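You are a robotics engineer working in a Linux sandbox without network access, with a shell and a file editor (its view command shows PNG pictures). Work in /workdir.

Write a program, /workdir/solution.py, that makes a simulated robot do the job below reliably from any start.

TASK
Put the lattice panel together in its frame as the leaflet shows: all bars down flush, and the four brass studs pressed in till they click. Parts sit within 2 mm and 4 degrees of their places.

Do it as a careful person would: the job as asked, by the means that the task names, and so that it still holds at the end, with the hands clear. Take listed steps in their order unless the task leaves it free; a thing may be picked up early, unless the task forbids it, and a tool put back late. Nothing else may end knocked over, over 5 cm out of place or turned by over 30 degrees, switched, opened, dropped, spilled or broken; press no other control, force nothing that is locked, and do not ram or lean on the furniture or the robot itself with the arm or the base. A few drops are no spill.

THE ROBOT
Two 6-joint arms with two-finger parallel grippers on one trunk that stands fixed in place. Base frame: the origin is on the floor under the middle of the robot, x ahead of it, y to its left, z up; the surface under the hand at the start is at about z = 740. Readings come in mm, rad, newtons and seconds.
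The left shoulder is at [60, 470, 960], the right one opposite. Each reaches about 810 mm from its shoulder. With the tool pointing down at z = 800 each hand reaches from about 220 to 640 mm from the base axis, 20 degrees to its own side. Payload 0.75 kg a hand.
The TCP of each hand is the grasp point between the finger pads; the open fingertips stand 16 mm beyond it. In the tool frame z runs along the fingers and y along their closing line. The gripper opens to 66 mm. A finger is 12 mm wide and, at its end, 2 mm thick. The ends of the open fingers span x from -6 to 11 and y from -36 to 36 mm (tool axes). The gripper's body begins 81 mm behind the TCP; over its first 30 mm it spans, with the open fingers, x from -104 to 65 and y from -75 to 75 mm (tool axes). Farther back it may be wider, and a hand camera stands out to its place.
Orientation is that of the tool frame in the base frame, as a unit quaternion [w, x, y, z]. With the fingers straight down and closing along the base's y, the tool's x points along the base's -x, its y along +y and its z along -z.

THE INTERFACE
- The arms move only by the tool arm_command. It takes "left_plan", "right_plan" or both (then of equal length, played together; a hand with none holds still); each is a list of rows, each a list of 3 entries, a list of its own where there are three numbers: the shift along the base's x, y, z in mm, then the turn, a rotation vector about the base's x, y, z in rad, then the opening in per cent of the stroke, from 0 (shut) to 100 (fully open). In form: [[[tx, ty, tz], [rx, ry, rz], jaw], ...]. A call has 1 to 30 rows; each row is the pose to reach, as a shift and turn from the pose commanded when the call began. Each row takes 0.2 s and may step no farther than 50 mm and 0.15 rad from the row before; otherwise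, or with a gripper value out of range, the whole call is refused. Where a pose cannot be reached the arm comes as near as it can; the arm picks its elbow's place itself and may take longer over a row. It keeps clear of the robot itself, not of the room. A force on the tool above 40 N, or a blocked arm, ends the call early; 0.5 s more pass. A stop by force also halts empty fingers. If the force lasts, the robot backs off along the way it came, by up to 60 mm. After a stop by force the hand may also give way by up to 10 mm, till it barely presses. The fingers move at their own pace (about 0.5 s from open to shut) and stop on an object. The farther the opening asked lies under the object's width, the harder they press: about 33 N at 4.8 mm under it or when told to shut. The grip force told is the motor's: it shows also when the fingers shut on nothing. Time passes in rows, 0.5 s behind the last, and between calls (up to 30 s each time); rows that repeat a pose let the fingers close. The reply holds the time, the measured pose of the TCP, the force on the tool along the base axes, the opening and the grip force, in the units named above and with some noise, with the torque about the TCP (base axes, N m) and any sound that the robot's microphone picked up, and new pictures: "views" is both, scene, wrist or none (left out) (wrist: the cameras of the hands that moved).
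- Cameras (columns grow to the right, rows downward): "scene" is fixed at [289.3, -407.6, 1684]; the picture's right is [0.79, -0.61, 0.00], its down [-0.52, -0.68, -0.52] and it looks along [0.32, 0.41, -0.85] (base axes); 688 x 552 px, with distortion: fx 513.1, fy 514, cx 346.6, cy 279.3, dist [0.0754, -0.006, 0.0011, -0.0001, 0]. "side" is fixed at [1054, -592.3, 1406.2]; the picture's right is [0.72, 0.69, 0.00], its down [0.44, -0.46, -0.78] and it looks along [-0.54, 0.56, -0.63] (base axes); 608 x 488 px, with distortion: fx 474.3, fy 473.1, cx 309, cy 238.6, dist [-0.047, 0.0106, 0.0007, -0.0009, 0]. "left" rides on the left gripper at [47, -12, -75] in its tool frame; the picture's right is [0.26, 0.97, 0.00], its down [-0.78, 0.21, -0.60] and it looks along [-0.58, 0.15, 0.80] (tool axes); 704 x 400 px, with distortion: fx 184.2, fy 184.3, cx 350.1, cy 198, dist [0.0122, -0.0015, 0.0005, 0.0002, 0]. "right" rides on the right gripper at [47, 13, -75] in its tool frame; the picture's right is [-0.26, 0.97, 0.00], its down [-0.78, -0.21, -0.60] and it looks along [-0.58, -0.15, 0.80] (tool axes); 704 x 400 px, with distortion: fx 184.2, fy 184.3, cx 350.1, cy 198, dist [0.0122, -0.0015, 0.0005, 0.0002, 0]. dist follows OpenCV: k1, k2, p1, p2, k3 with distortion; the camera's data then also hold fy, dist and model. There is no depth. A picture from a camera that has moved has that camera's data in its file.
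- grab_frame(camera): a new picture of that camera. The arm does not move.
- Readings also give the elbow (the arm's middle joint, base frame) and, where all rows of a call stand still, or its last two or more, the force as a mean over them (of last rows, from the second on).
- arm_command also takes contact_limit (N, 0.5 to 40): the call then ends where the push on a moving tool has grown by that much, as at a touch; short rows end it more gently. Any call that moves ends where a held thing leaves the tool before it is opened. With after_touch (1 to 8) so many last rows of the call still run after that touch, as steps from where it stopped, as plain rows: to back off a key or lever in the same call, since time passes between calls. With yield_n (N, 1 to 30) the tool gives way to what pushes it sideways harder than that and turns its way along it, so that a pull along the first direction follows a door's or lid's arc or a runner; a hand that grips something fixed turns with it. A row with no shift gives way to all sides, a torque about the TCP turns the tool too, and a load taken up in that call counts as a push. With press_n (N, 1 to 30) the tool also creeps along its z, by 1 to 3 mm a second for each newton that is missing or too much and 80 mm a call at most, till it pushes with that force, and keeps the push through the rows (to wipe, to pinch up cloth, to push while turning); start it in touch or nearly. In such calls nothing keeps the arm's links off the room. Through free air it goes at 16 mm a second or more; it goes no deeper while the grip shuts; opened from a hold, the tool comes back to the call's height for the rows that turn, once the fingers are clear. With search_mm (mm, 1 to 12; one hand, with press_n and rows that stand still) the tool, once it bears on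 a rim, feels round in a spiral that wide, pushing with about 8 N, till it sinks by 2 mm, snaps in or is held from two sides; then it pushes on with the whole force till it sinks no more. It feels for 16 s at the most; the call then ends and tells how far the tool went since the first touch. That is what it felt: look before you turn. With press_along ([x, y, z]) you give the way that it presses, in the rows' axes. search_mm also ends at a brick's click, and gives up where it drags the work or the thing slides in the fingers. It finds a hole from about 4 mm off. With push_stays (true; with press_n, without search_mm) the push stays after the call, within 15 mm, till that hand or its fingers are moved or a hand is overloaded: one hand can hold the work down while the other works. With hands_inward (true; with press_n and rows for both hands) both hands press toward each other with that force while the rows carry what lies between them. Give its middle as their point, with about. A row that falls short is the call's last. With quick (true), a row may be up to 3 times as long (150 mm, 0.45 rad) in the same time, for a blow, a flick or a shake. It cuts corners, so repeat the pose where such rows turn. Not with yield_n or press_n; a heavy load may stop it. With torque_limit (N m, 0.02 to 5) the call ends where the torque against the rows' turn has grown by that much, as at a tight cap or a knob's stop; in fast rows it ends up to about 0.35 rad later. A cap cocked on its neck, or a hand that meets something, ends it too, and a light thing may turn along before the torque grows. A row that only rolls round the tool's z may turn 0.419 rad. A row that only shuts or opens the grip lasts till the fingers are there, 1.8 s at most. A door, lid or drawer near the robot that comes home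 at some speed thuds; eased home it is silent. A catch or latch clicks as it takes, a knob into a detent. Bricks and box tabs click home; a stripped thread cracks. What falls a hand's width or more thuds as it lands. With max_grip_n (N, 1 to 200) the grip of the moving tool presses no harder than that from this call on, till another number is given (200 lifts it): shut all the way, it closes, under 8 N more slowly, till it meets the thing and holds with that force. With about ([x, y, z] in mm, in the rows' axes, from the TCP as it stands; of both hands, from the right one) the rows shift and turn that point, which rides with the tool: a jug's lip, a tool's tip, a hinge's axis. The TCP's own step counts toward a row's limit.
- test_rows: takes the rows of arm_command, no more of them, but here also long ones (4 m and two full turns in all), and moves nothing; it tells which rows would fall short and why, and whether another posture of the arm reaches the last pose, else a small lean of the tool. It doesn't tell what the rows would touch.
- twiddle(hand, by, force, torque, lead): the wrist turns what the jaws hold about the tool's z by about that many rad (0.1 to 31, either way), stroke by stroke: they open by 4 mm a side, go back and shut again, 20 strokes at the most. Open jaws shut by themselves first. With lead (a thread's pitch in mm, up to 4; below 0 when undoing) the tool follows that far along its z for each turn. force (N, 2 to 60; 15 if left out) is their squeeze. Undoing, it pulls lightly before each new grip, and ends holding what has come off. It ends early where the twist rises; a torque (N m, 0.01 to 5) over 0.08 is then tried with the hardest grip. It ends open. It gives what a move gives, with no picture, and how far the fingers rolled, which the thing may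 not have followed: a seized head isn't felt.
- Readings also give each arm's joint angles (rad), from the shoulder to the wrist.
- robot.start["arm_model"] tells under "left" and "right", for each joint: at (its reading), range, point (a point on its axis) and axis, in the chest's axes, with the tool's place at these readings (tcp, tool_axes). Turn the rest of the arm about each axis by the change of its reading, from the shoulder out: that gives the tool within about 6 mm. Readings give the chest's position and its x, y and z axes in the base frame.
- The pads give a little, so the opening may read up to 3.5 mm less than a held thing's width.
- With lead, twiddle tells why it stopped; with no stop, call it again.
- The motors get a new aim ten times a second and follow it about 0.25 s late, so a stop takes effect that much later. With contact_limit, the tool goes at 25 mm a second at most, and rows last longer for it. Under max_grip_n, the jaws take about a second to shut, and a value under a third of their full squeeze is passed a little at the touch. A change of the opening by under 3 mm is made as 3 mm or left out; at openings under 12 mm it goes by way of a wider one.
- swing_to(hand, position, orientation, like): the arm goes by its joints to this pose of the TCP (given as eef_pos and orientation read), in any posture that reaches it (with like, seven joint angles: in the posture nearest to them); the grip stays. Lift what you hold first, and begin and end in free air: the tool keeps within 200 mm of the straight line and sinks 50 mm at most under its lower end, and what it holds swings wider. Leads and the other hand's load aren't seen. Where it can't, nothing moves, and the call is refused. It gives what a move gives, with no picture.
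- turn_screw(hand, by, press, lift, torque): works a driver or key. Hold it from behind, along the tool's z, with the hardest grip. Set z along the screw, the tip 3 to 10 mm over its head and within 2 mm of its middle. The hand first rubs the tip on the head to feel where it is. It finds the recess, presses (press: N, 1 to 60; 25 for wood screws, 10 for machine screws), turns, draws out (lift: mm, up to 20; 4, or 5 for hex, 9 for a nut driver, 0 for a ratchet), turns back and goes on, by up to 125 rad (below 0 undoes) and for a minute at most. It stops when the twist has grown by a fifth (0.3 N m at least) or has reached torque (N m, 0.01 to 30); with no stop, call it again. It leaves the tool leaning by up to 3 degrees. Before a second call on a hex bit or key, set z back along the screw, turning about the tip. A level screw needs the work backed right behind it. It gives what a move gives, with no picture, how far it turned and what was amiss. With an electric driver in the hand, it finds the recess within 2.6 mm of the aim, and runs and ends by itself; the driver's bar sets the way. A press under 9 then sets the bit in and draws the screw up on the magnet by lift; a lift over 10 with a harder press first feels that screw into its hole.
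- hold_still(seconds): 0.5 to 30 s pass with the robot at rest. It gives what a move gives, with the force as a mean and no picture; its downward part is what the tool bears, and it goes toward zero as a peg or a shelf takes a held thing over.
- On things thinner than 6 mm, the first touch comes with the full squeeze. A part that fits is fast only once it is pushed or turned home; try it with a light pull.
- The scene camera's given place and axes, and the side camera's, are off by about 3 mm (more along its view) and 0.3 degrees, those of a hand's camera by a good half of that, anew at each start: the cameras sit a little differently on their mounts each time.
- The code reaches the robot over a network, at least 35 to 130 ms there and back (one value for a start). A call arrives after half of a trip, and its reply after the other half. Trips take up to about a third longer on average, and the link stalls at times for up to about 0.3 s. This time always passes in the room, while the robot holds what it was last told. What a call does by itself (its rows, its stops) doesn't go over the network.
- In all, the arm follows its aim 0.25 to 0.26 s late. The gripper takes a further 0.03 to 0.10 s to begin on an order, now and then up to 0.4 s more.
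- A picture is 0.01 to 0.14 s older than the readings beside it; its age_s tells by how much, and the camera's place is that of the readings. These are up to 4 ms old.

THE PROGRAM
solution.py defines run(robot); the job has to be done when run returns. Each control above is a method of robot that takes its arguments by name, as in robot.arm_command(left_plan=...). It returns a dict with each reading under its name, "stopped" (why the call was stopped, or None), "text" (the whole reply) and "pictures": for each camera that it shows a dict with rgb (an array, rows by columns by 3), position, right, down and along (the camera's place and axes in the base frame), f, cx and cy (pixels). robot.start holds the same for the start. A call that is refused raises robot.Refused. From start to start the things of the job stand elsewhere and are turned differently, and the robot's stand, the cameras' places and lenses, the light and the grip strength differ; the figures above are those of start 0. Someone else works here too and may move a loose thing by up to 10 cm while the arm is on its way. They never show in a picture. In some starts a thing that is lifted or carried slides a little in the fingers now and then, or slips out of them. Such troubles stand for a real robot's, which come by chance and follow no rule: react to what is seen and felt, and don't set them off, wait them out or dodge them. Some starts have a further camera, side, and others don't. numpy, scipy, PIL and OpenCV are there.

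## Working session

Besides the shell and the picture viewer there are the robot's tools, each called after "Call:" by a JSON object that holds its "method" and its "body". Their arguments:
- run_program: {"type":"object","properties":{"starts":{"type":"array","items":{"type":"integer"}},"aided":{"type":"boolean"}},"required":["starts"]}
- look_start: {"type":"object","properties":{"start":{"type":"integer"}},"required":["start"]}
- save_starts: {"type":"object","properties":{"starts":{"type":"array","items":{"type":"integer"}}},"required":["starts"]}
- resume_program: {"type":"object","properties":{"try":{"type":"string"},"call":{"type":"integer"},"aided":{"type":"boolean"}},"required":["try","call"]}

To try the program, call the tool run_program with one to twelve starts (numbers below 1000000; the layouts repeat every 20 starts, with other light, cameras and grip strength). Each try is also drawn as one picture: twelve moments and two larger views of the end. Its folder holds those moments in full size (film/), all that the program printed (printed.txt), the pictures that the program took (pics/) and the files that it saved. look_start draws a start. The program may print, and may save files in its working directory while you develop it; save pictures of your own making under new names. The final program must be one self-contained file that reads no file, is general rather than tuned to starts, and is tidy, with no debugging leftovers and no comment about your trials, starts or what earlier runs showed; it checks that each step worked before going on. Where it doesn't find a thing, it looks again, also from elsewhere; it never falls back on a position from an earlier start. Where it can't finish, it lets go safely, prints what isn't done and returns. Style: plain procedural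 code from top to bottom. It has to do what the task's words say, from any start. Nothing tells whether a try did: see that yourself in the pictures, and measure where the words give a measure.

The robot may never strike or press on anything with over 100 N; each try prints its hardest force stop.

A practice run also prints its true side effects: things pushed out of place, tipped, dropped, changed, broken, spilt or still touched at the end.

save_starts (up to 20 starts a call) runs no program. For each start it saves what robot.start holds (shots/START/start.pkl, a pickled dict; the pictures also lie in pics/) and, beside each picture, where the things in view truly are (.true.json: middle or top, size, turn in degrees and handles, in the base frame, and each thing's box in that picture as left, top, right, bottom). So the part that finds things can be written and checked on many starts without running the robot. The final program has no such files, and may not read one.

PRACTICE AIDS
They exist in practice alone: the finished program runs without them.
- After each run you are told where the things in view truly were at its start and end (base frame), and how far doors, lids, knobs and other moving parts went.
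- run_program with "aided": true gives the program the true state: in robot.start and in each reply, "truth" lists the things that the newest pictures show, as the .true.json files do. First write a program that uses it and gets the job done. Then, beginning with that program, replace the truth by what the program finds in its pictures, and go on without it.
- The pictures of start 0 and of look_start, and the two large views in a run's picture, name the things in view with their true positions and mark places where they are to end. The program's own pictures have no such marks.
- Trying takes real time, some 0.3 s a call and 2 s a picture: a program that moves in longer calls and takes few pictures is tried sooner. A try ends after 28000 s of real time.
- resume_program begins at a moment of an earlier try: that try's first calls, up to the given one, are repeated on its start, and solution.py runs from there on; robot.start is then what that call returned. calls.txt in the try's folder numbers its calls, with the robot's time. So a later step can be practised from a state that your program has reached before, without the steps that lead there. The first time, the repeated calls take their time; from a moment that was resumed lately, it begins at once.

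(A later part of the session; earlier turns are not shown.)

```bash
cd /workdir; wc -l src/*.py; cat src/55_find.py
```

```text
   69 src/00_head.py
  108 src/10_shapes.py
  226 src/20_vision.py
  223 src/30_arms.py
  118 src/40_look.py
  308 src/50_plan.py
  326 src/55_find.py
  210 src/60_bars.py
  128 src/70_studs.py
  114 src/80_main.py
 1830 total


# ---------------------------------------------------------------- finding things

CELL = 2.0
AREA = np.dstack(np.meshgrid(np.arange(170, 900, CELL), np.arange(-600, 640, CELL)))    # the table within reach
COUNTS = {"long": len(LONG_PLACES), "short": len(SHORT_PLACES), "stud": len(HOLDER_PLACES)}
SPINE = {"long": -HEIGHT / 4, "short": HEIGHT / 4}      # the middle of the side of a bar that has no notches
TOP_TONES = {"frame": (-0.2, 0.48), "long": (0.15, 0.7), "short": (0.55, 0.38)}
ON_TABLE = spread_in(np.eye(3), (3, 3, 0, 0, 0, 0.03))

# Where the left hand looks round from: its fingertips from the frame's middle, its heading and its lean in degrees.
VIEWS = ((-120, 110, 130, -30, 10), (-60, 100, 75, -90, 25), (-60, 220, 75, -10, 25), (-150, 330, 170, 0, 10),
         (-300, 130, 170, -20, 0))


def brass_of(camera):
    """The pixels that show brass, which is yellower than any of the woods, or a highlight on it."""
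    red, green, blue = camera["image"].transpose(2, 0, 1)
    yellow = green - blue - 0.6 * (red - green).clip(0) > 0.068 * (red + green + blue + 0.3)
    highlight = (green > camera["glare"][1] * 0.93) & (cv2.dilate(yellow.astype(np.uint8), np.ones((7, 7))) > 0)
    return ((yellow | highlight) & ~camera["hidden"]).astype(np.float32)


def likeness(camera, kind, level):
    """For each cell of the area: how much the picture shows the colour of this kind at that level."""
    pixels = project(camera, apply(inverse(camera["pose"]), np.dstack([AREA, np.full(AREA.shape[:2], level)])))
    if kind == "stud":
        like = sample(brass_of(camera), pixels)
    else:
        like = np.exp(-0.5 * (((tone(sample(camera["image"], pixels)) - TOP_TONES[kind]) / 0.22) ** 2).sum(2))
    return (like * in_view(camera, pixels)).astype(np.float32)


def top_view(kind, poses):
    """The level of some parts' tops, and weights that count for these tops and against a band round them."""
    reach = int(max(np.abs(apply(pose, SHAPES[kind]["points"])[:, :2]).sum(1).max() for pose in poses) / CELL) + 7
    cells, depth = CELL * np.arange(-reach, reach + 1), 12 if kind == "stud" else 2
    far = cast(UP * (TABLE_Z + 1e4), block(cells, cells, (-1e4,)), [{"kind": kind, "pose": pose} for pose in poses])[0]
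    heights = 1e4 * (1 - far).reshape(len(cells), -1).T
    top = (heights > heights.max() - depth).astype(np.float32)
    band = cv2.dilate(top, np.ones((11, 11), np.uint8)) - cv2.dilate(top, np.ones((5, 5), np.uint8))
    return TABLE_Z + heights.max() - depth / 3, top / top.sum() - 1.8 * band / band.sum()


def sightings(camera, kind, poses, count):
    """Shifts and turns on the table that bring these parts to where the picture looks most like them: (score, pose)."""
    level, weights = top_view(kind, poses)
    like, middle = likeness(camera, kind, level), (len(weights) - 1) / 2
    best, yaws = np.zeros_like(like), np.zeros_like(like)
    for yaw in np.arange(0, 180 if abs(poses[0][2, 2]) > 0.9 else 360, 2.5):
        turned = cv2.warpAffine(weights, cv2.getRotationMatrix2D((middle, middle), -yaw, 1), weights.shape)
        score = cv2.filter2D(like, -1, turned, borderType=cv2.BORDER_CONSTANT)
        yaws[score > best], best = yaw, np.maximum(best, score)
    peaks = np.argwhere((best > 0.25) & (best == cv2.dilate(best, np.ones((9, 9), np.uint8))))
    peaks = sorted(map(tuple, peaks), key=lambda peak: -best[peak])[:count]
    return [(best[peak], flat_pose(*AREA[peak], 0, np.radians(yaws[peak]))) for peak in peaks]


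def missing(things, kind):
    return COUNTS[kind] - len(of_kind(things, kind))


def find_frame(camera, things):
    """Put the frame first among the things, its y pointing away from the robot."""
    for _, place in sightings(camera, "frame", [resting("frame")], 3):
        pose = place @ resting("frame") @ flat_pose(0, 0, 0, np.pi * (place[0, 1] < 0))
        frame = refit(camera, [], {"kind": "frame", "state": "fixed"}, [pose], ON_TABLE)
        if frame["match"] > 0.45:
            things.append(frame)
            return


def holes_of(holder):
    return [holder @ pose_of(X * x) for x in HOLDER_PLACES]


def find_holder(camera, things):
    """Find the holder by the row of studs that stand in it."""
    top = pose_of(UP * (TABLE_Z + HOLDER_HEIGHT))
    for score, place in sightings(camera, "stud", holes_of(top), 1):
        guesses = [nudged(place @ top, np.r_[shift, 0, 0, 0]) for shift in block((-7, 0, 7), (-7, 0, 7), (0,))]
        holder = refit(camera, things, {"kind": "holder", "state": "loose"}, guesses, ON_TABLE, (3, 2, 2))
        if score > 0.45 and holder["match"] > 0.45:
            things += [holder] + [{"kind": "stud", "state": "loose", "pose": hole} for hole in holes_of(holder["pose"])]


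def ray_at(camera, ray, level):
    return camera["pose"][:3, 3] + ray * (level - camera["pose"][2, 3]) / ray[2]


def ground_under(things, points):
    """The level of the highest surface at each of the points."""
    eye = points.mean(0) + UP * 1e5
    return eye[2] + cast(eye, points - eye, things)[0] * (points[:, 2] - eye[2])


def come_to_rest(camera, things, kind, pose):
    """The pose of a bar that the camera sees as this level one, once it has tipped on the things as far as it can."""
    over_ground = pose[2, 3] - apply(pose, outline_points(kind))[:, 2].min()
    ends = axis_points({"kind": kind, "pose": pose}, -4)[[0, -1]]
    shares, slopes = np.linspace(-1, 1, 100), np.arange(-40, 41)
    for _ in range(2):
        middles = (ground_under(things, np.linspace(*ends, len(shares))) - np.outer(slopes, shares)).max(1)
        levels = middles.min() + over_ground + slopes[middles.argmin()] * shares[[0, -1]]
        ends = np.array([ray_at(camera, end - camera["pose"][:3, 3], level) for end, level in zip(ends, levels)])
    way = (ends[1] - ends[0]) / length(ends[1] - ends[0])
    return pose_of(ends.mean(0), turn(np.cross(pose[:3, 0], way)) @ pose[:3, :3])


def slanted(slot, half, heights, shift=0.0):
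    """A bar over its slot with its two ends (at -half and at half) at these heights, shifted along itself."""
    return slot @ pose_of([shift, 0, np.mean(heights)], turn(Y * np.arcsin((heights[0] - heights[1]) / (2 * half))))


def ways_in(slot, kind):
    """The poses of a bar in this slot, with either end down in its pocket or caught on top of it."""
    return [slanted(slot, HALF_LENGTH[kind], heights) for heights in product((0, HEIGHT / 2), repeat=2)]


def same_bar(camera, bar, other):
    """Whether the camera sees much of a bar where it sees the other."""
    eye = camera["pose"][:3, 3]
    return np.mean(cast(eye, axis_points(bar) - eye, [other])[1] == 0) > 0.3


def find_bars(camera, things, kind):
    """Add the bars that are not known yet: upright on the table, unless another way to lie suits clearly better."""
    camera = dict(camera, hidden=camera["hidden"].copy())
    for bar in of_kind(things, kind):
        hide(camera, apply(bar["pose"], outline_points(kind)), 0)
    guesses = []
    for roll, rise in product((0, 90, 180), (0, HEIGHT / 2, HEIGHT)):
        level = raised(resting(kind, roll), rise)
        for _, place in sightings(camera, kind, [level], 8 if rise else 14):
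            rest = come_to_rest(camera, things, kind, place @ level)
            guesses += [rest] * bool(abs(rest[2, 3] - level[2, 3]) < 8)
            for slot in slots_of(things[0]["pose"], kind) if roll == rise == 0 else []:
                if length(difference(place, slot)[:2]) < 12 and abs(place[:3, 0] @ slot[:3, 1]) < 0.06:
                    guesses += ways_in(slot, kind)
    bars = [refit(camera, things, {"kind": kind, "state": "loose"}, [guess], ON_TABLE, (3, 2, 2)) for guess in guesses]
    for bar in sorted(bars, key=lambda bar: -support(bar) - 0.05 * upright(bar["pose"]) + 0.03 * perched(bar)):
        if missing(things, kind) and bar["match"] > 0.55 and bar["seen"] > 25:
            if not any(same_bar(camera, bar, other) for other in of_kind(things, kind)):
                things.append(bar)


def find_all(camera, things):
    """Add whatever the picture shows of the frame, the holder and the bars that are not known yet."""
    if not things:
        find_frame(camera, things)
    if things and not of_kind(things, "holder"):
        find_holder(camera, things)
    for kind in ("short", "long"):
        if things and missing(things, kind):
            find_bars(camera, things, kind)


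def off_ray(camera, ray, pose):
    """How far the head of a stud at this pose is from a ray of the camera."""
    return length(np.cross(apply(pose, UP * HEAD_HEIGHT / 2) - camera["pose"][:3, 3], ray)) / length(ray)


def across_ray(camera, ray):
    """Two steps across the ray that each move it by a millimetre near the table."""
    return np.linalg.svd(ray[None])[2][1:] * ray[2] / (TABLE_Z + 15 - camera["pose"][2, 3])


def stray_brass(camera, things):
    """Rays to the brass patches of a stud's size that no known stud accounts for, the fullest first."""
    lens, found = np.vstack([np.c_[np.diag(camera["focal"]), camera["centre"]], UP]), []
    patches = cv2.morphologyEx(brass_of(camera).astype(np.uint8), cv2.MORPH_OPEN, np.ones((3, 3)))
    for outline in cv2.findContours(patches, cv2.RETR_EXTERNAL, cv2.CHAIN_APPROX_NONE)[0]:
        rays = cv2.undistortPoints(outline.astype(float), lens, np.array(camera["dist"]))
        rays = cv2.convertPointsToHomogeneous(rays)[:, 0]
        rays = rays @ camera["pose"][:3, :3].T / np.linalg.norm(rays, axis=1)[:, None]
        ray = (rays.min(0) + rays.max(0)) / 2
        spot = ray_at(camera, ray, TABLE_Z + 15)[:2]
        narrow, wide = sorted(cv2.minAreaRect((rays @ np.linalg.pinv(across_ray(camera, ray))).astype(np.float32))[1])
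        known = any(off_ray(camera, ray, stud["pose"]) < 14 for stud in of_kind(things, "stud"))
        in_reach = ray[2] < 0 and np.all((spot > AREA[0, 0]) & (spot < AREA[-1, -1]))
        if in_reach and 7 < narrow and wide < 45 and not known:
            found.append((-narrow, tuple(ray)))
    return [np.array(ray) for _, ray in sorted(found)]


def stud_guesses(camera, things, ray):
    """The ways a stud may lie along the ray: on the table or on top of a thing."""
    rests = [flat_pose(0, 0, 0, yaw) @ resting("stud", roll)
             for roll in (STUD_TILT, 90) for yaw in np.radians(range(0, 360, 20))] + [resting("stud", 180)]
    guesses = []
    for rise in (0, HOLDER_HEIGHT, HEIGHT):
        spot = ray_at(camera, ray, TABLE_Z + rise + HEAD_RADIUS)
        if np.any(np.abs(ground_under(things, spot + block((-5, 0, 5), (-5, 0, 5), (0,))) - TABLE_Z - rise) < 2):
            guesses += [pose_of(np.r_[spot[:2] - 3 * rest[:2, 2], rise]) @ rest for rest in rests]
    return guesses


def brass_cover(camera, things, stud):
    """How well the outline of a stud, which is not among the things, agrees with the brass pixels round it: 0 to 1."""
    eye, steps = camera["pose"][:3, 3], np.arange(-24, 25)
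    ray = apply(stud["pose"], UP * HEAD_HEIGHT / 4) - eye
    rays = ray + block(steps, steps, (0,))[:, :2] @ np.linalg.svd(ray[None])[2][1:]
    pixels = project(camera, rays @ camera["pose"][:3, :3])
    expected, shown = cast(eye, rays, [stud] + things)[1] == 0, sample(brass_of(camera), pixels[None])[0]
    both = np.array([expected, shown]) * in_view(camera, pixels)
    return both.min(0).sum() / max(both.max(0).sum(), 1)


def stud_near(camera, things, spot, believed=()):
    """The unknown stud that a close picture shows near the spot, or None. Its outline must cover the brass pixels."""
    rays = [ray for ray in stray_brass(camera, things) if off_ray(camera, ray, pose_of(spot)) < 45]
    if not rays:
        return None
    ray, best = rays[0], (0.62, None)
    holes = slots_of(things[0]["pose"], "stud")
    holes += [hole for holder in of_kind(things, "holder") for hole in holes_of(holder["pose"])]
    standing = spread_in(np.eye(3), (1, 1, 2, 0, 0, 0))
    guesses = [(0.12, raised(hole, PROUD / 2), standing) for hole in holes if off_ray(camera, ray, hole) < 8]
    guesses += [(0.03, pose, LYING_STUD) for pose in believed]
    guesses += [(0, pose, LYING_STUD) for pose in stud_guesses(camera, things, ray)]
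    for favour, guess, spread in guesses:
        stud = refit(camera, things, {"kind": "stud", "state": "loose"}, [guess], spread, (5, 3, 2, 2))
        score = favour + brass_cover(camera, things, stud)
        best = (score, stud) if score > best[0] else best
    return best[1]


def agreement(camera, things):
    """How well the things as they stand explain the picture: edge points that it bears out count for, others against."""
    camera, rigid = dict(camera), np.zeros((6, 0))
    fit(camera, [dict(thing, spread=rigid) for thing in things], rigid, (2,))
    return (camera["match"] - 0.4) * camera["seen"]


def bar_near(camera, things, bar):
    """The unknown bar that a close picture shows round this one's place, however it is rolled and tilted, or None."""
    backdrop, best = [dict(thing, backdrop=True) for thing in things], (agreement(camera, things) + GAIN, None)
    for aside, rise, yaw, roll in product((0, 35, -35), (14, 28), (0, np.pi), np.radians(range(0, 181, 30))):
        place = flat_pose(*bar["pose"][:2, 3], TABLE_Z + rise, yaw_of(bar["pose"]) + yaw) @ pose_of(Y * aside)
        trial = {"kind": bar["kind"], "state": "loose", "pose": place @ pose_of([0, 0, 0], turn(X * roll))}
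        spread = spread_in(place[:3, :3], (22, 14, 6, 0.12, 0.06, 0.1))
        for step in best_steps(camera, [trial] + backdrop, trial, spread):
            found = refit(camera, things, trial, [nudged(trial["pose"], step)], spread, (10, 7, 5, 3, 2, 2))
            score = agreement(camera, things + [found]) if support(found) > 0.5 else 0
            best = (score, found) if score > best[0] else best
    found = best[1]
    if found and not perched(found):
        roll = 90 * round(np.arccos(found["pose"][2, 2].clip(-1, 1)) / (np.pi / 2))
        found["pose"] = flat_pose(*found["pose"][:2, 3], 0, yaw_of(found["pose"])) @ resting(bar["kind"], roll)
    return found if found and align(camera, things, found) else None


def seek(arms, things, bar):
    """While a bar is missing, look round the place where it was lost, from up to three sides."""
    middle, views, tried = np.r_[bar["pose"][:2, 3], TABLE_Z + HEIGHT], [], []
    for arm, swing, lean in product(arms, np.radians(range(0, 360, 20)), np.radians((15, 30, 45))):
        view = hand_pose(middle, yaw_of(bar["pose"]) + swing, lean) @ pose_of([-20, 0, -125])
        views.append((strain(arm, view, things, STROKE) + 8 * np.cos(swing) ** 2 + lean_cost(lean - 0.2), arm, view))
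    for cost, arm, view in sorted(views, key=lambda view: view[0]):
        fresh = len(tried) < 3 and all(length(difference(view, other)[3:]) > 0.6 for other in tried)
        if missing(things, bar["kind"]) and fresh and cost < np.inf:
            tried.append(view)
            if make_way(arms, things, arm) and travel(arm, things, view, STROKE):
                found = bar_near(look(arm, things), things, bar)
                things += [found] if found else []


def viewpoints(arm, things):
    """Poses of the tool from which its camera overlooks the frame and the table on its own side."""
    side = np.sign(arm["points"][1][1])
    middle = things[0]["pose"][:3, 3] if things else np.r_[AREA.mean((0, 1)), TABLE_Z]
    return [hand_pose(middle + [x, side * y, z], side * np.radians(heading), np.radians(lean))
            for x, y, z, heading, lean in VIEWS]


def displaced(camera, things, thing):
    """Whether the picture shows bare table along the top of a loose bar."""
    if thing["kind"] not in SPINE or thing["state"] != "loose":
        return False
    eye, up = camera["pose"][:3, 3], thing["pose"][:3, 2]
    points = axis_points(thing) + up * [1, 1, 0] * SPINE[thing["kind"]] + UP * (WIDTH / 2 + 3 * abs(up[2]))
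    pixels = project(camera, apply(inverse(camera["pose"]), points))
    rgb = sample(camera["image"], pixels[None])[0]
    brightness, redness = tone(rgb).T
    bare = (np.abs(brightness) < 0.35) & (redness < 0.15) & np.all(rgb < camera["glare"], axis=1)
    return np.sum(bare & (cast(eye, points - eye, things)[1] >= 0) & in_view(camera, pixels)) > 6


def search(arms, things, camera):
    """Add the things that the picture shows; where it hints at a stud, look there closely."""
    find_all(camera, things)
    for hint in stray_brass(camera, things)[:3] if of_kind(things, "holder") else []:
        spot = ray_at(camera, hint, TABLE_Z + 15)
        if missing(things, "stud"):
            arm, _ = reach_over(arms, things, [spot + UP * 20, spot + UP * 35 - X * 50], STROKE)
            stud = arm and stud_near(look(arm, things), things, spot)
            things += [stud] if stud else []


def hide_arm(camera, arm):
    """Mark what an arm and its hand hide from a fixed camera."""
    tool = tool_pose(arm)
    places = forward(arm, arm["joints"] + arm["errors"][:6])[2] + arm["errors"][6:9]
    for link, radius in ((places[[1, 2]], 65), (places[[2, 4]], 55), ([places[4], apply(tool, -80 * UP)], 50)):
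        hide(camera, np.vstack([end + radius * lathe([(0.5, -0.9), (1, 0), (0.5, 0.9)], 8) for end in link]), 3)
    hide(camera, apply(tool, hand_points(arm["gap"])), 3)


def survey(arms, things):
    """Check the things in the fixed camera's picture, and find those that are not known."""
    make_way(arms, things)
    camera = camera_of(arms[0]["robot"].grab_frame(camera="scene")["pictures"]["scene"])
    for arm in arms:
        hide_arm(camera, arm)
    things[:] = [thing for thing in things if not displaced(camera, things, thing)]
    search(arms, things, camera)


def look_round(arms, things):
    """Look with the hands' cameras, while things are missing or an arm has not yet learnt its errors."""
    for arm in arms:
        for view in viewpoints(arm, things):
            wanted = arm["good looks"] < 3 or any(missing(things, kind) for kind in COUNTS)
            if wanted and make_way(arms, things, arm) and travel(arm, things, view, STROKE / 2):
                search(arms, things, look(arm, things))
```

```bash
cd /workdir; cat src/00_head.py src/10_shapes.py src/20_vision.py
```

```text
"""Assemble the lattice panel: long bars, short bars, then the four studs.

Lengths are in mm, angles in rad unless a name or comment says degrees. A pose is
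a 4 x 4 matrix in the base frame.
"""
from contextlib import suppress
from itertools import product

import cv2
import numpy as np
from scipy.spatial import ConvexHull
from scipy.spatial.transform import Rotation

HANDS = ("left", "right")
X, Y, UP = np.eye(3)


# ---------------------------------------------------------------- poses

def turn(vector):
    return Rotation.from_rotvec(vector).as_matrix()


def turn_vector(matrix):
    return Rotation.from_matrix(matrix).as_rotvec()


def pose_of(position, axes=np.eye(3)):
    pose = np.eye(4)
    pose[:3, :3], pose[:3, 3] = axes, position
    return pose


def flat_pose(x, y, z, yaw):
    return pose_of([x, y, z], turn(UP * yaw))


def inverse(pose):
    return pose_of(-pose[:3, :3].T @ pose[:3, 3], pose[:3, :3].T)


def apply(pose, points):
    return np.asarray(points, float) @ pose[:3, :3].T + pose[:3, 3]


def nudged(pose, step):
    """The pose shifted by step[:3] and turned about its own origin by step[3:]."""
    return pose_of(pose[:3, 3] + step[:3], turn(step[3:]) @ pose[:3, :3])


def turned_about(pose, point, vector):
    return pose_of(point, turn(vector)) @ pose_of(-point) @ pose


def raised(pose, height):
    return pose_of(pose[:3, 3] + UP * height, pose[:3, :3])


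def difference(goal, pose):
    """The step that nudges pose onto goal."""
    return np.r_[goal[:3, 3] - pose[:3, 3], turn_vector(goal[:3, :3] @ pose[:3, :3].T)]


def yaw_of(pose):
    return np.arctan2(pose[1, 0], pose[0, 0])


def length(vector):
    return float(np.linalg.norm(vector))


# ---------------------------------------------------------------- the parts

TABLE_Z = 740.0
PITCH = 42.0                    # from one bar of the lattice to the next
HEIGHT, WIDTH = 24.0, 14.0      # section of a bar
NOTCH, CHAMFER = 14.4, 1.5
TOOTH = PITCH - NOTCH           # what stands between two notches
RAIL, TENON = 26.0, 12.0
LONG_PLACES = PITCH * (np.arange(4) - 1.5)
SHORT_PLACES = PITCH * (np.arange(6) - 2.5)
INNER = np.array([140.0, 98.0])     # half the frame's opening
HEAD_RADIUS, HEAD_HEIGHT, PIN_RADIUS, PIN_LENGTH = 10.3, 14.0, 3.0, 14.0
STUD_TILT = 62.5                # degrees from upright of a stud that lies on its rim and its pin
PROUD = 2.0                     # how high a stud stands in its hole before it is pressed
HOLDER_HEIGHT, HOLDER_PLACES = 18.0, 52.0 * (np.arange(4) - 1.5)

# Brightness of an upturned face against the table's, and how far the colour leans to red.
LOOKS = {"table": (1.0, 0.0), "frame": (0.8, 0.3), "teak": (1.0, 0.38), "ash": (1.7, 0.2),
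         "brass": (1.0, 0.65), "pine": (1.2, 0.3)}


def block(xs, ys, zs):
    return np.array([[x, y, z] for x in xs for y in ys for z in zs], float)


def tooth(x0, x1, ys, root, tip, chamfers=(CHAMFER, CHAMFER)):
    """A block between two notches; the edges of its tip that face them are chamfered."""
    back = np.sign(root - tip)
    outline = [(x0, root), (x1, root), (x0, tip + back * chamfers[0]), (x0 + chamfers[0], tip),
               (x1, tip + back * chamfers[1]), (x1 - chamfers[1], tip)]
    return np.array([[x, y, z] for x, z in outline for y in ys], float)


def teeth(places, end, ys, root, tip, end_chamfer=0.0):
    starts, stops = np.r_[-end, places + NOTCH / 2], np.r_[places - NOTCH / 2, end]
    return [tooth(a, b, ys, root, tip, (end_chamfer if a == -end else CHAMFER, end_chamfer if b == end else CHAMFER))
            for a, b in zip(starts, stops)]


def lathe(outline, sides=20):
    angles = np.arange(sides) * 2 * np.pi / sides
    return np.array([[r * np.cos(a), r * np.sin(a), z] for r, z in outline for a in angles])


def shape_of(pieces, material, spacing=1.5):
    """A union of convex pieces: their planes for ray casting, and points along their edges."""
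    planes, edges = [], []
    for corners in pieces:
        hull = ConvexHull(corners)
        planes.append(np.unique(hull.equations.round(6), axis=0))
        for i, neighbours in enumerate(hull.neighbors):
            for k, j in enumerate(neighbours):
                n, m = hull.equations[i, :3], hull.equations[j, :3]
                if i < j and n @ m < 0.9999:
                    a, b = corners[np.delete(hull.simplices[i], k)]
                    span = length(b - a)
                    count = max(1, int(span / spacing))
                    edges += [np.r_[a + (b - a) * (s + 0.5) / count, (b - a) / span, n, m, span / count]
                              for s in range(count)]
    most = max(len(p) for p in planes)
    edges = np.array(edges)
    return {"planes": np.array([np.resize(p, (most, 4)) for p in planes]), "material": material,
            "low": np.array([p.min(0) for p in pieces]), "high": np.array([p.max(0) for p in pieces]),
            "points": edges[:, :3], "tangents": edges[:, 3:6], "faces": edges[:, 6:12].reshape(-1, 2, 3),
            "spans": edges[:, 12], "lottery": np.arange(len(edges)) * 0.618034 % 1}


def frame_shape():
    """The frame's x runs along the long bars; its origin is at half its height."""
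    pieces, h = [], HEIGHT / 2
    for axis, places in ((0, SHORT_PLACES), (1, LONG_PLACES)):
        along, out = INNER[axis], INNER[1 - axis]
        ends = (-along - RAIL * (axis == 0), along + RAIL * (axis == 0))
        rail = [block(ends, (out + TENON + 0.3, out + RAIL), (-h, h)), block(ends, (out, out + TENON + 0.3), (-h, 0))]
        rail += teeth(places, ends[1], (out, out + TENON + 0.3), 0, h)
        for side in (1, -1):
            pieces += [(p * [1, side, 1])[:, [axis, 1 - axis, 2]] for p in rail]
    return shape_of(pieces, "frame")


def long_bar_shape():
    ys, h = (-WIDTH / 2, WIDTH / 2), HEIGHT / 2
    spine = tooth(0.3 - INNER[0], INNER[0] - 0.3, ys, 0, -h)
    return shape_of([spine] + teeth(SHORT_PLACES, INNER[0] + TENON, ys, 0, h), "teak")


def short_bar_shape():
    ys, h, end = (-WIDTH / 2, WIDTH / 2), HEIGHT / 2, INNER[1] + TENON
    spine = block((-end, end), ys, (0, h))
    return shape_of([spine] + teeth(LONG_PLACES, INNER[1] - 0.3, ys, 0, -h, CHAMFER), "ash")


def stud_shape():
    """The stud's origin is the middle of its head's underside."""
    head = lathe([(HEAD_RADIUS, 0)] + [(HEAD_RADIUS * r, HEAD_HEIGHT - 4.5 * r * r) for r in (1, 0.7, 0.25)])
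    pin = lathe([(PIN_RADIUS, 0), (PIN_RADIUS, 2 - PIN_LENGTH), (PIN_RADIUS - 1, -PIN_LENGTH)])
    return shape_of([head, pin], "brass", 0.8)


SHAPES = {"frame": frame_shape(), "long": long_bar_shape(), "short": short_bar_shape(), "stud": stud_shape(),
          "holder": shape_of([block((-100, 100), (-18, 18), (-HOLDER_HEIGHT, 0))], "pine")}

# One shut finger in the tool's axes: blade, knuckle and root.
FINGER = [np.vstack([block((-4, 7), (0, 2), (17,)), block((-23, 22), (6, 26), (-52,))]),
          lathe([(12, 6), (12, 26)], 12)[:, [0, 2, 1]] + [15, 0, -47],
          block((-22, 20), (6, 25), (-50, -68, -81))]


# ---------------------------------------------------------------- cameras and model fitting

def camera_of(picture):
    """A picture's camera, with its image in colours relative to the table's."""
    axes = np.array([picture["right"], picture["down"], picture["along"]], float).T
    rgb = cv2.GaussianBlur(picture["rgb"].astype(np.float32), (0, 0), 0.6)
    total = rgb.sum(2)
    grey = (np.ptp(rgb, axis=2) < 0.12 * total) & (total > 0.6 * np.percentile(total, 60)) & (rgb.max(2) < 245)
    table = np.median(rgb[grey], axis=0) if grey.sum() > 500 else np.full(3, 130.0)
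    return {"pose": pose_of(picture["position"], Rotation.from_matrix(axes).as_matrix()),
            "focal": np.array([picture["f"], picture.get("fy", picture["f"])]),
            "centre": np.array([picture["cx"], picture["cy"]]), "dist": picture.get("dist", np.zeros(5)),
            "image": (rgb / table).astype(np.float32), "glare": 235 / table, "hidden": np.zeros(rgb.shape[:2], bool)}


def project(camera, points):
    """Pixels of points that are given in the camera's own axes."""
    depth = np.maximum(points[..., 2], 1e-3)
    x, y = np.clip(points[..., 0] / depth, -2.6, 2.6), np.clip(points[..., 1] / depth, -2.6, 2.6)
    k1, k2, p1, p2, k3 = camera["dist"]
    r2 = x * x + y * y
    radial = 1 + r2 * (k1 + r2 * (k2 + r2 * k3))
    u = x * radial + 2 * p1 * x * y + p2 * (r2 + 2 * x * x)
    v = y * radial + p1 * (r2 + 2 * y * y) + 2 * p2 * x * y
    return np.stack([u, v], -1) * camera["focal"] + camera["centre"]


def in_view(camera, pixels):
    """Which of the pixels lie in the picture and are not hidden by the robot."""
    rows, columns = camera["hidden"].shape
    u, v = pixels[..., 0].round().astype(int), pixels[..., 1].round().astype(int)
    inside = (u > 2) & (u < columns - 3) & (v > 2) & (v < rows - 3)
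    return inside & ~camera["hidden"][v.clip(0, rows - 1), u.clip(0, columns - 1)]


def hide(camera, points, margin):
    """Mark the outline of a convex thing as hiding what lies behind it."""
    points = apply(inverse(camera["pose"]), points)
    points = points[points[:, 2] > 3]
    if len(points) > 2:
        mask = np.zeros(camera["hidden"].shape, np.uint8)
        outline = cv2.convexHull(project(camera, points).round().astype(np.int32))
        cv2.fillConvexPoly(mask, outline, 1)
        cv2.polylines(mask, [outline], True, 1, 2 * margin)
        camera["hidden"] |= mask > 0


def hide_fingers(camera, tool, opening):
    for piece in FINGER:
        for side in (1, -1):
            hide(camera, apply(tool, (piece + [0, opening / 2, 0]) * [1, side, 1]), 4)


def sample(image, pixels):
    pixels = pixels.astype(np.float32)
    return cv2.remap(image, pixels[..., 0], pixels[..., 1], cv2.INTER_LINEAR, borderMode=cv2.BORDER_REPLICATE)


def tone(rgb):
    """Log brightness and (weighted) redness of colours that are relative to the table's."""
    redness = (rgb[..., 0] - rgb[..., 2]) / (rgb[..., 0] + rgb[..., 2] + 0.08)
    return np.stack([np.log(rgb.mean(-1) + 0.04), 2.5 * redness], -1)


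def cast(origin, rays, things):
    """For each ray: how far it gets, the thing it meets (-1: the table) and that face's normal."""
    far = np.where(rays[:, 2] < -1e-6, (TABLE_Z - origin[2]) / np.minimum(rays[:, 2], -1e-6), 1e6)
    met, normals = np.full(len(rays), -1), np.tile(UP, (len(rays), 1))
    for index, thing in enumerate(things):
        shape, axes = SHAPES[thing["kind"]], thing["pose"][:3, :3]
        start, way = apply(inverse(thing["pose"]), origin), rays @ axes + 1e-9
        a, b = (shape["low"].min(0) - start) / way, (shape["high"].max(0) - start) / way
        near = np.flatnonzero(np.minimum(a, b).max(1).clip(0) < np.maximum(a, b).min(1))
        a, b = (shape["low"] - start) / way[near, None], (shape["high"] - start) / way[near, None]
        ray, piece = np.nonzero(np.minimum(a, b).max(2).clip(0) < np.maximum(a, b).min(2))
        ray, planes = near[ray], shape["planes"][piece]
        slope = np.einsum("nkj,nj->nk", planes[..., :3], way[ray]) + 1e-12
        crossing = -(planes[..., :3] @ start + planes[..., 3]) / slope
        entries = np.where(slope < 0, crossing, -np.inf)
        entry = entries.max(1)
        hit = np.flatnonzero((entry > 0) & (entry < np.where(slope > 0, crossing, np.inf).min(1)) & (entry < far[ray]))
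        hit = hit[np.argsort(-entry[hit])]
        far[ray[hit]], met[ray[hit]] = entry[hit], index
        normals[ray[hit]] = planes[hit, entries[hit].argmax(1), :3] @ axes.T
    return far, met, normals


def expected_tone(things, met, normals):
    """The tones that the faces which some rays have met should have."""
    looks = np.array([LOOKS[SHAPES[t["kind"]]["material"]] for t in things] + [LOOKS["table"]])[met]
    shade = np.where(looks[:, 1] > 0.6, 0.9, 0.42 + 0.58 * normals[:, 2].clip(0) ** 1.5)
    return np.stack([np.log(looks[:, 0] * shade + 0.04), 2.5 * looks[:, 1]], -1)


def edge_points(camera, things, gap=4.0):
    """Points on the edges that the camera should see, with the change of tone across each."""
    eye, to_camera = camera["pose"][:3, 3], inverse(camera["pose"])
    found = [np.zeros((0, 9))]
    for index, thing in enumerate(things):
        if thing.get("unsure") or thing.get("backdrop"):
            continue
        shape, placed = SHAPES[thing["kind"]], to_camera @ thing["pose"]
        points = apply(placed, shape["points"])
        facing = np.einsum("nkj,nj->nk", shape["faces"] @ placed[:3, :3].T, points) < 0
        crease = (shape["faces"][:, 0] * shape["faces"][:, 1]).sum(1) < 0.8
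        keep = np.flatnonzero((points[:, 2] > 12) & ((facing[:, 0] != facing[:, 1]) | (facing[:, 0] & crease)))
        pixels = project(camera, points[keep])
        along = project(camera, points[keep] + 0.1 * shape["tangents"][keep] @ placed[:3, :3].T) - pixels
        size = np.linalg.norm(along, axis=1) + 1e-9
        ok = in_view(camera, pixels) & (shape["lottery"][keep] * gap < 10 * size * shape["spans"][keep])
        across = along[:, ::-1] * [-1, 1] / size[:, None]
        found.append(np.c_[np.full(len(keep), index), shape["points"][keep], points[keep], across][ok])
    found = np.vstack(found)
    owner, points, across = found[:, 0].astype(int), found[:, 4:7], found[:, 7:9]
    aside = np.c_[across / camera["focal"], np.zeros(len(found))] * points[:, 2:]
    rays = np.vstack([points, points - aside, points + aside]) @ camera["pose"][:3, :3].T
    far, met, normals = cast(eye, rays, things)
    tones = expected_tone(things, met, normals).reshape(3, -1, 2)
    step, met = tones[2] - tones[1], met.reshape(3, -1)
    unsure = np.array([bool(t.get("unsure")) for t in things] + [False])
    ok = (far[:len(found)] > 1 - 0.4 / np.linalg.norm(points, axis=1)) & (np.linalg.norm(step, axis=1) > 0.25)
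    ok &= ((met[1] == owner) | (met[2] == owner)) & ~unsure[met[1]] & ~unsure[met[2]]
    return {"owner": owner[ok], "local": found[ok, 1:4], "across": across[ok], "step": step[ok], "tones": tones[1:, ok]}


def edge_profiles(camera, edges, pixels, reach):
    """How well each pixel across each edge point looks like that edge, and where its steepest spot is."""
    offsets = np.arange(-reach - 3, reach + 4)
    across = edges["across"][:, None]
    line = pixels[:, None] + offsets[None, :, None] * across
    rgb = sum(sample(camera["image"], line + k * across[..., ::-1] * [-1, 1]) for k in (-1, 0, 1)) / 3
    slope = np.linalg.norm(rgb[:, 2:] - rgb[:, :-2], axis=2)
    before, here, after = slope[:, 1:-3], slope[:, 2:-2], slope[:, 3:-1]
    tones = tone(rgb)
    change = (tones[:, 5:-1] + tones[:, 4:-2] - tones[:, 2:-4] - tones[:, 1:-5]) / 2
    size = np.linalg.norm(change, axis=2) + 1e-6
    wanted = np.linalg.norm(edges["step"], axis=1)[:, None]
    agreement = np.einsum("nsj,nj->ns", change, edges["step"]) / size / wanted
    score = ((agreement - 0.3) / 0.5).clip(0, 1) * (size / (0.45 * wanted)).clip(0, 1) ** 2
    score *= (here >= before) & (here > after) & in_view(camera, line[:, 3:-3])
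    exact = offsets[3:-3] + 0.5 * (after - before) / np.maximum(2 * here - before - after, 1e-6)
    return score, exact


def edge_pixels(camera, things, edges):
    """The edge points in the picture, in the camera's axes, and from their things' origins."""
    poses = np.array([t["pose"] for t in things])[edges["owner"]]
    levers = np.einsum("nij,nj->ni", poses[:, :3, :3], edges["local"])
    points = apply(inverse(camera["pose"]), levers + poses[:, :3, 3])
    return project(camera, points), points, levers


def fit(camera, things, spread, reaches=(14, 10, 7, 5, 3, 2, 2)):
    """Move the camera and the things till their edges lie on the picture's.

    spread is a 6 x k matrix whose columns are the likely errors of the camera's pose; a thing's own
    "spread" is the same for it. Each thing gets "seen" (edge points in view) and "match" (the share
    of them that the picture bears out).
    """
    movers = [camera] + things
    bases = [spread] + [t.get("spread", np.zeros((6, 0))) for t in things]
    first = np.cumsum([0] + [b.shape[1] for b in bases])
    state, stiffness = np.zeros(first[-1]), np.eye(first[-1])
    for reach in reaches:
        edges = edge_points(camera, things, 4.0 if reach < 6 else 7.0)
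        owner = edges["owner"]
        if len(owner) == 0:
            break
        start = edge_pixels(camera, things, edges)[0]
        score, exact = edge_profiles(camera, edges, start, reach + 1)
        for width in np.array([0.7, 0.5, 0.35, 0.3]) * reach:
            pixels, points, levers = edge_pixels(camera, things, edges)
            misses = exact - ((pixels - start) * edges["across"]).sum(1)[:, None]
            weights = score * np.exp(-0.5 * (misses / width) ** 2)
            rows, best = np.arange(len(owner)), weights.argmax(1)
            miss, weight = misses[rows, best], weights[rows, best] / (2.0 * width) ** 2
            pull = edges["across"] * camera["focal"] / points[:, 2:]
            pull = np.c_[pull, -(pull * points[:, :2]).sum(1) / points[:, 2]] @ camera["pose"][:3, :3].T
            rays = points @ camera["pose"][:3, :3].T
            jacobian = np.zeros((len(owner), first[-1]))
            jacobian[:, :first[1]] = -np.c_[pull, np.cross(rays, pull)] @ spread
            for index in range(len(things)):
                mine, columns = owner == index, slice(first[index + 1], first[index + 2])
                jacobian[mine, columns] = np.c_[pull[mine], np.cross(levers[mine], pull[mine])] @ bases[index + 1]
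            stiffness = jacobian.T @ (jacobian * weight[:, None]) + np.eye(first[-1])
            change = np.linalg.solve(stiffness, jacobian.T @ (weight * miss) - state)
            state += change
            for mover, basis, a, b in zip(movers, bases, first, first[1:]):
                mover["pose"] = nudged(mover["pose"], basis @ change[a:b])
    covariance = np.linalg.inv(stiffness)
    good = np.zeros(0, bool) if len(owner) == 0 else (np.abs(miss) < 1.0) & (score[rows, best] > 0.3)
    for index, (mover, basis, a, b) in enumerate(zip(movers, bases, first, first[1:])):
        mine = (owner == index - 1) if index else np.ones(len(owner), bool)
        mover["seen"], mover["match"] = int(mine.sum()), good[mine].sum() / max(mine.sum(), 1)
        mover["doubt"] = basis @ covariance[a:b, a:b] @ basis.T


def best_steps(camera, things, mover, spread, count=3):
    """Nudges of the camera or of one thing, out of many within the spread, that suit the picture best."""
    edges = edge_points(camera, things, 6.0)
    mine = np.flatnonzero([mover is camera or mover is things[i] for i in edges["owner"]])
    if len(mine) < 8:
        return [np.zeros(6)]
    edges = {key: edges[key][mine[::1 + len(mine) // 260]] for key in ("owner", "local", "across", "step")}
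    _, points, levers = edge_pixels(camera, things, edges)
    axes, dice = camera["pose"][:3, :3], np.random.default_rng(0)
    levers = points @ axes.T if mover is camera else levers
    tones, wanted = tone(camera["image"]), edges["step"] / (edges["step"] ** 2).sum(1)[:, None]
    tries = dice.normal(size=(2400, spread.shape[1]))
    for blur, scatter in ((2.5, 0.3), (2.0, 0.15), (1.3, 0.07), (1.0, 0.0)):
        steps = tries @ spread.T * (-1 if mover is camera else 1)
        moved = points + (steps[:, None, :3] + np.cross(steps[:, None, 3:], levers)) @ axes
        pixels, soft = project(camera, moved), cv2.GaussianBlur(tones, (0, 0), blur)
        aside = 1.3 * blur * edges["across"]
        change = sample(soft, pixels + aside) - sample(soft, pixels - aside)
        scores = np.where(in_view(camera, pixels), (change * wanted).sum(2).clip(-0.2, 0.6), 0.1).mean(1)
        tries = tries[np.argsort(0.002 * (tries ** 2).sum(1) - scores)]
        if scatter:
            tries = np.repeat(tries[:50], 20, axis=0) + scatter * dice.normal(size=(1000, spread.shape[1]))
    chosen = [tries[0]]
    for candidate in tries[:500]:
        if len(chosen) < count and min(length(candidate - c) for c in chosen) > 0.8:
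            chosen.append(candidate)
    return [spread @ c for c in chosen]
```

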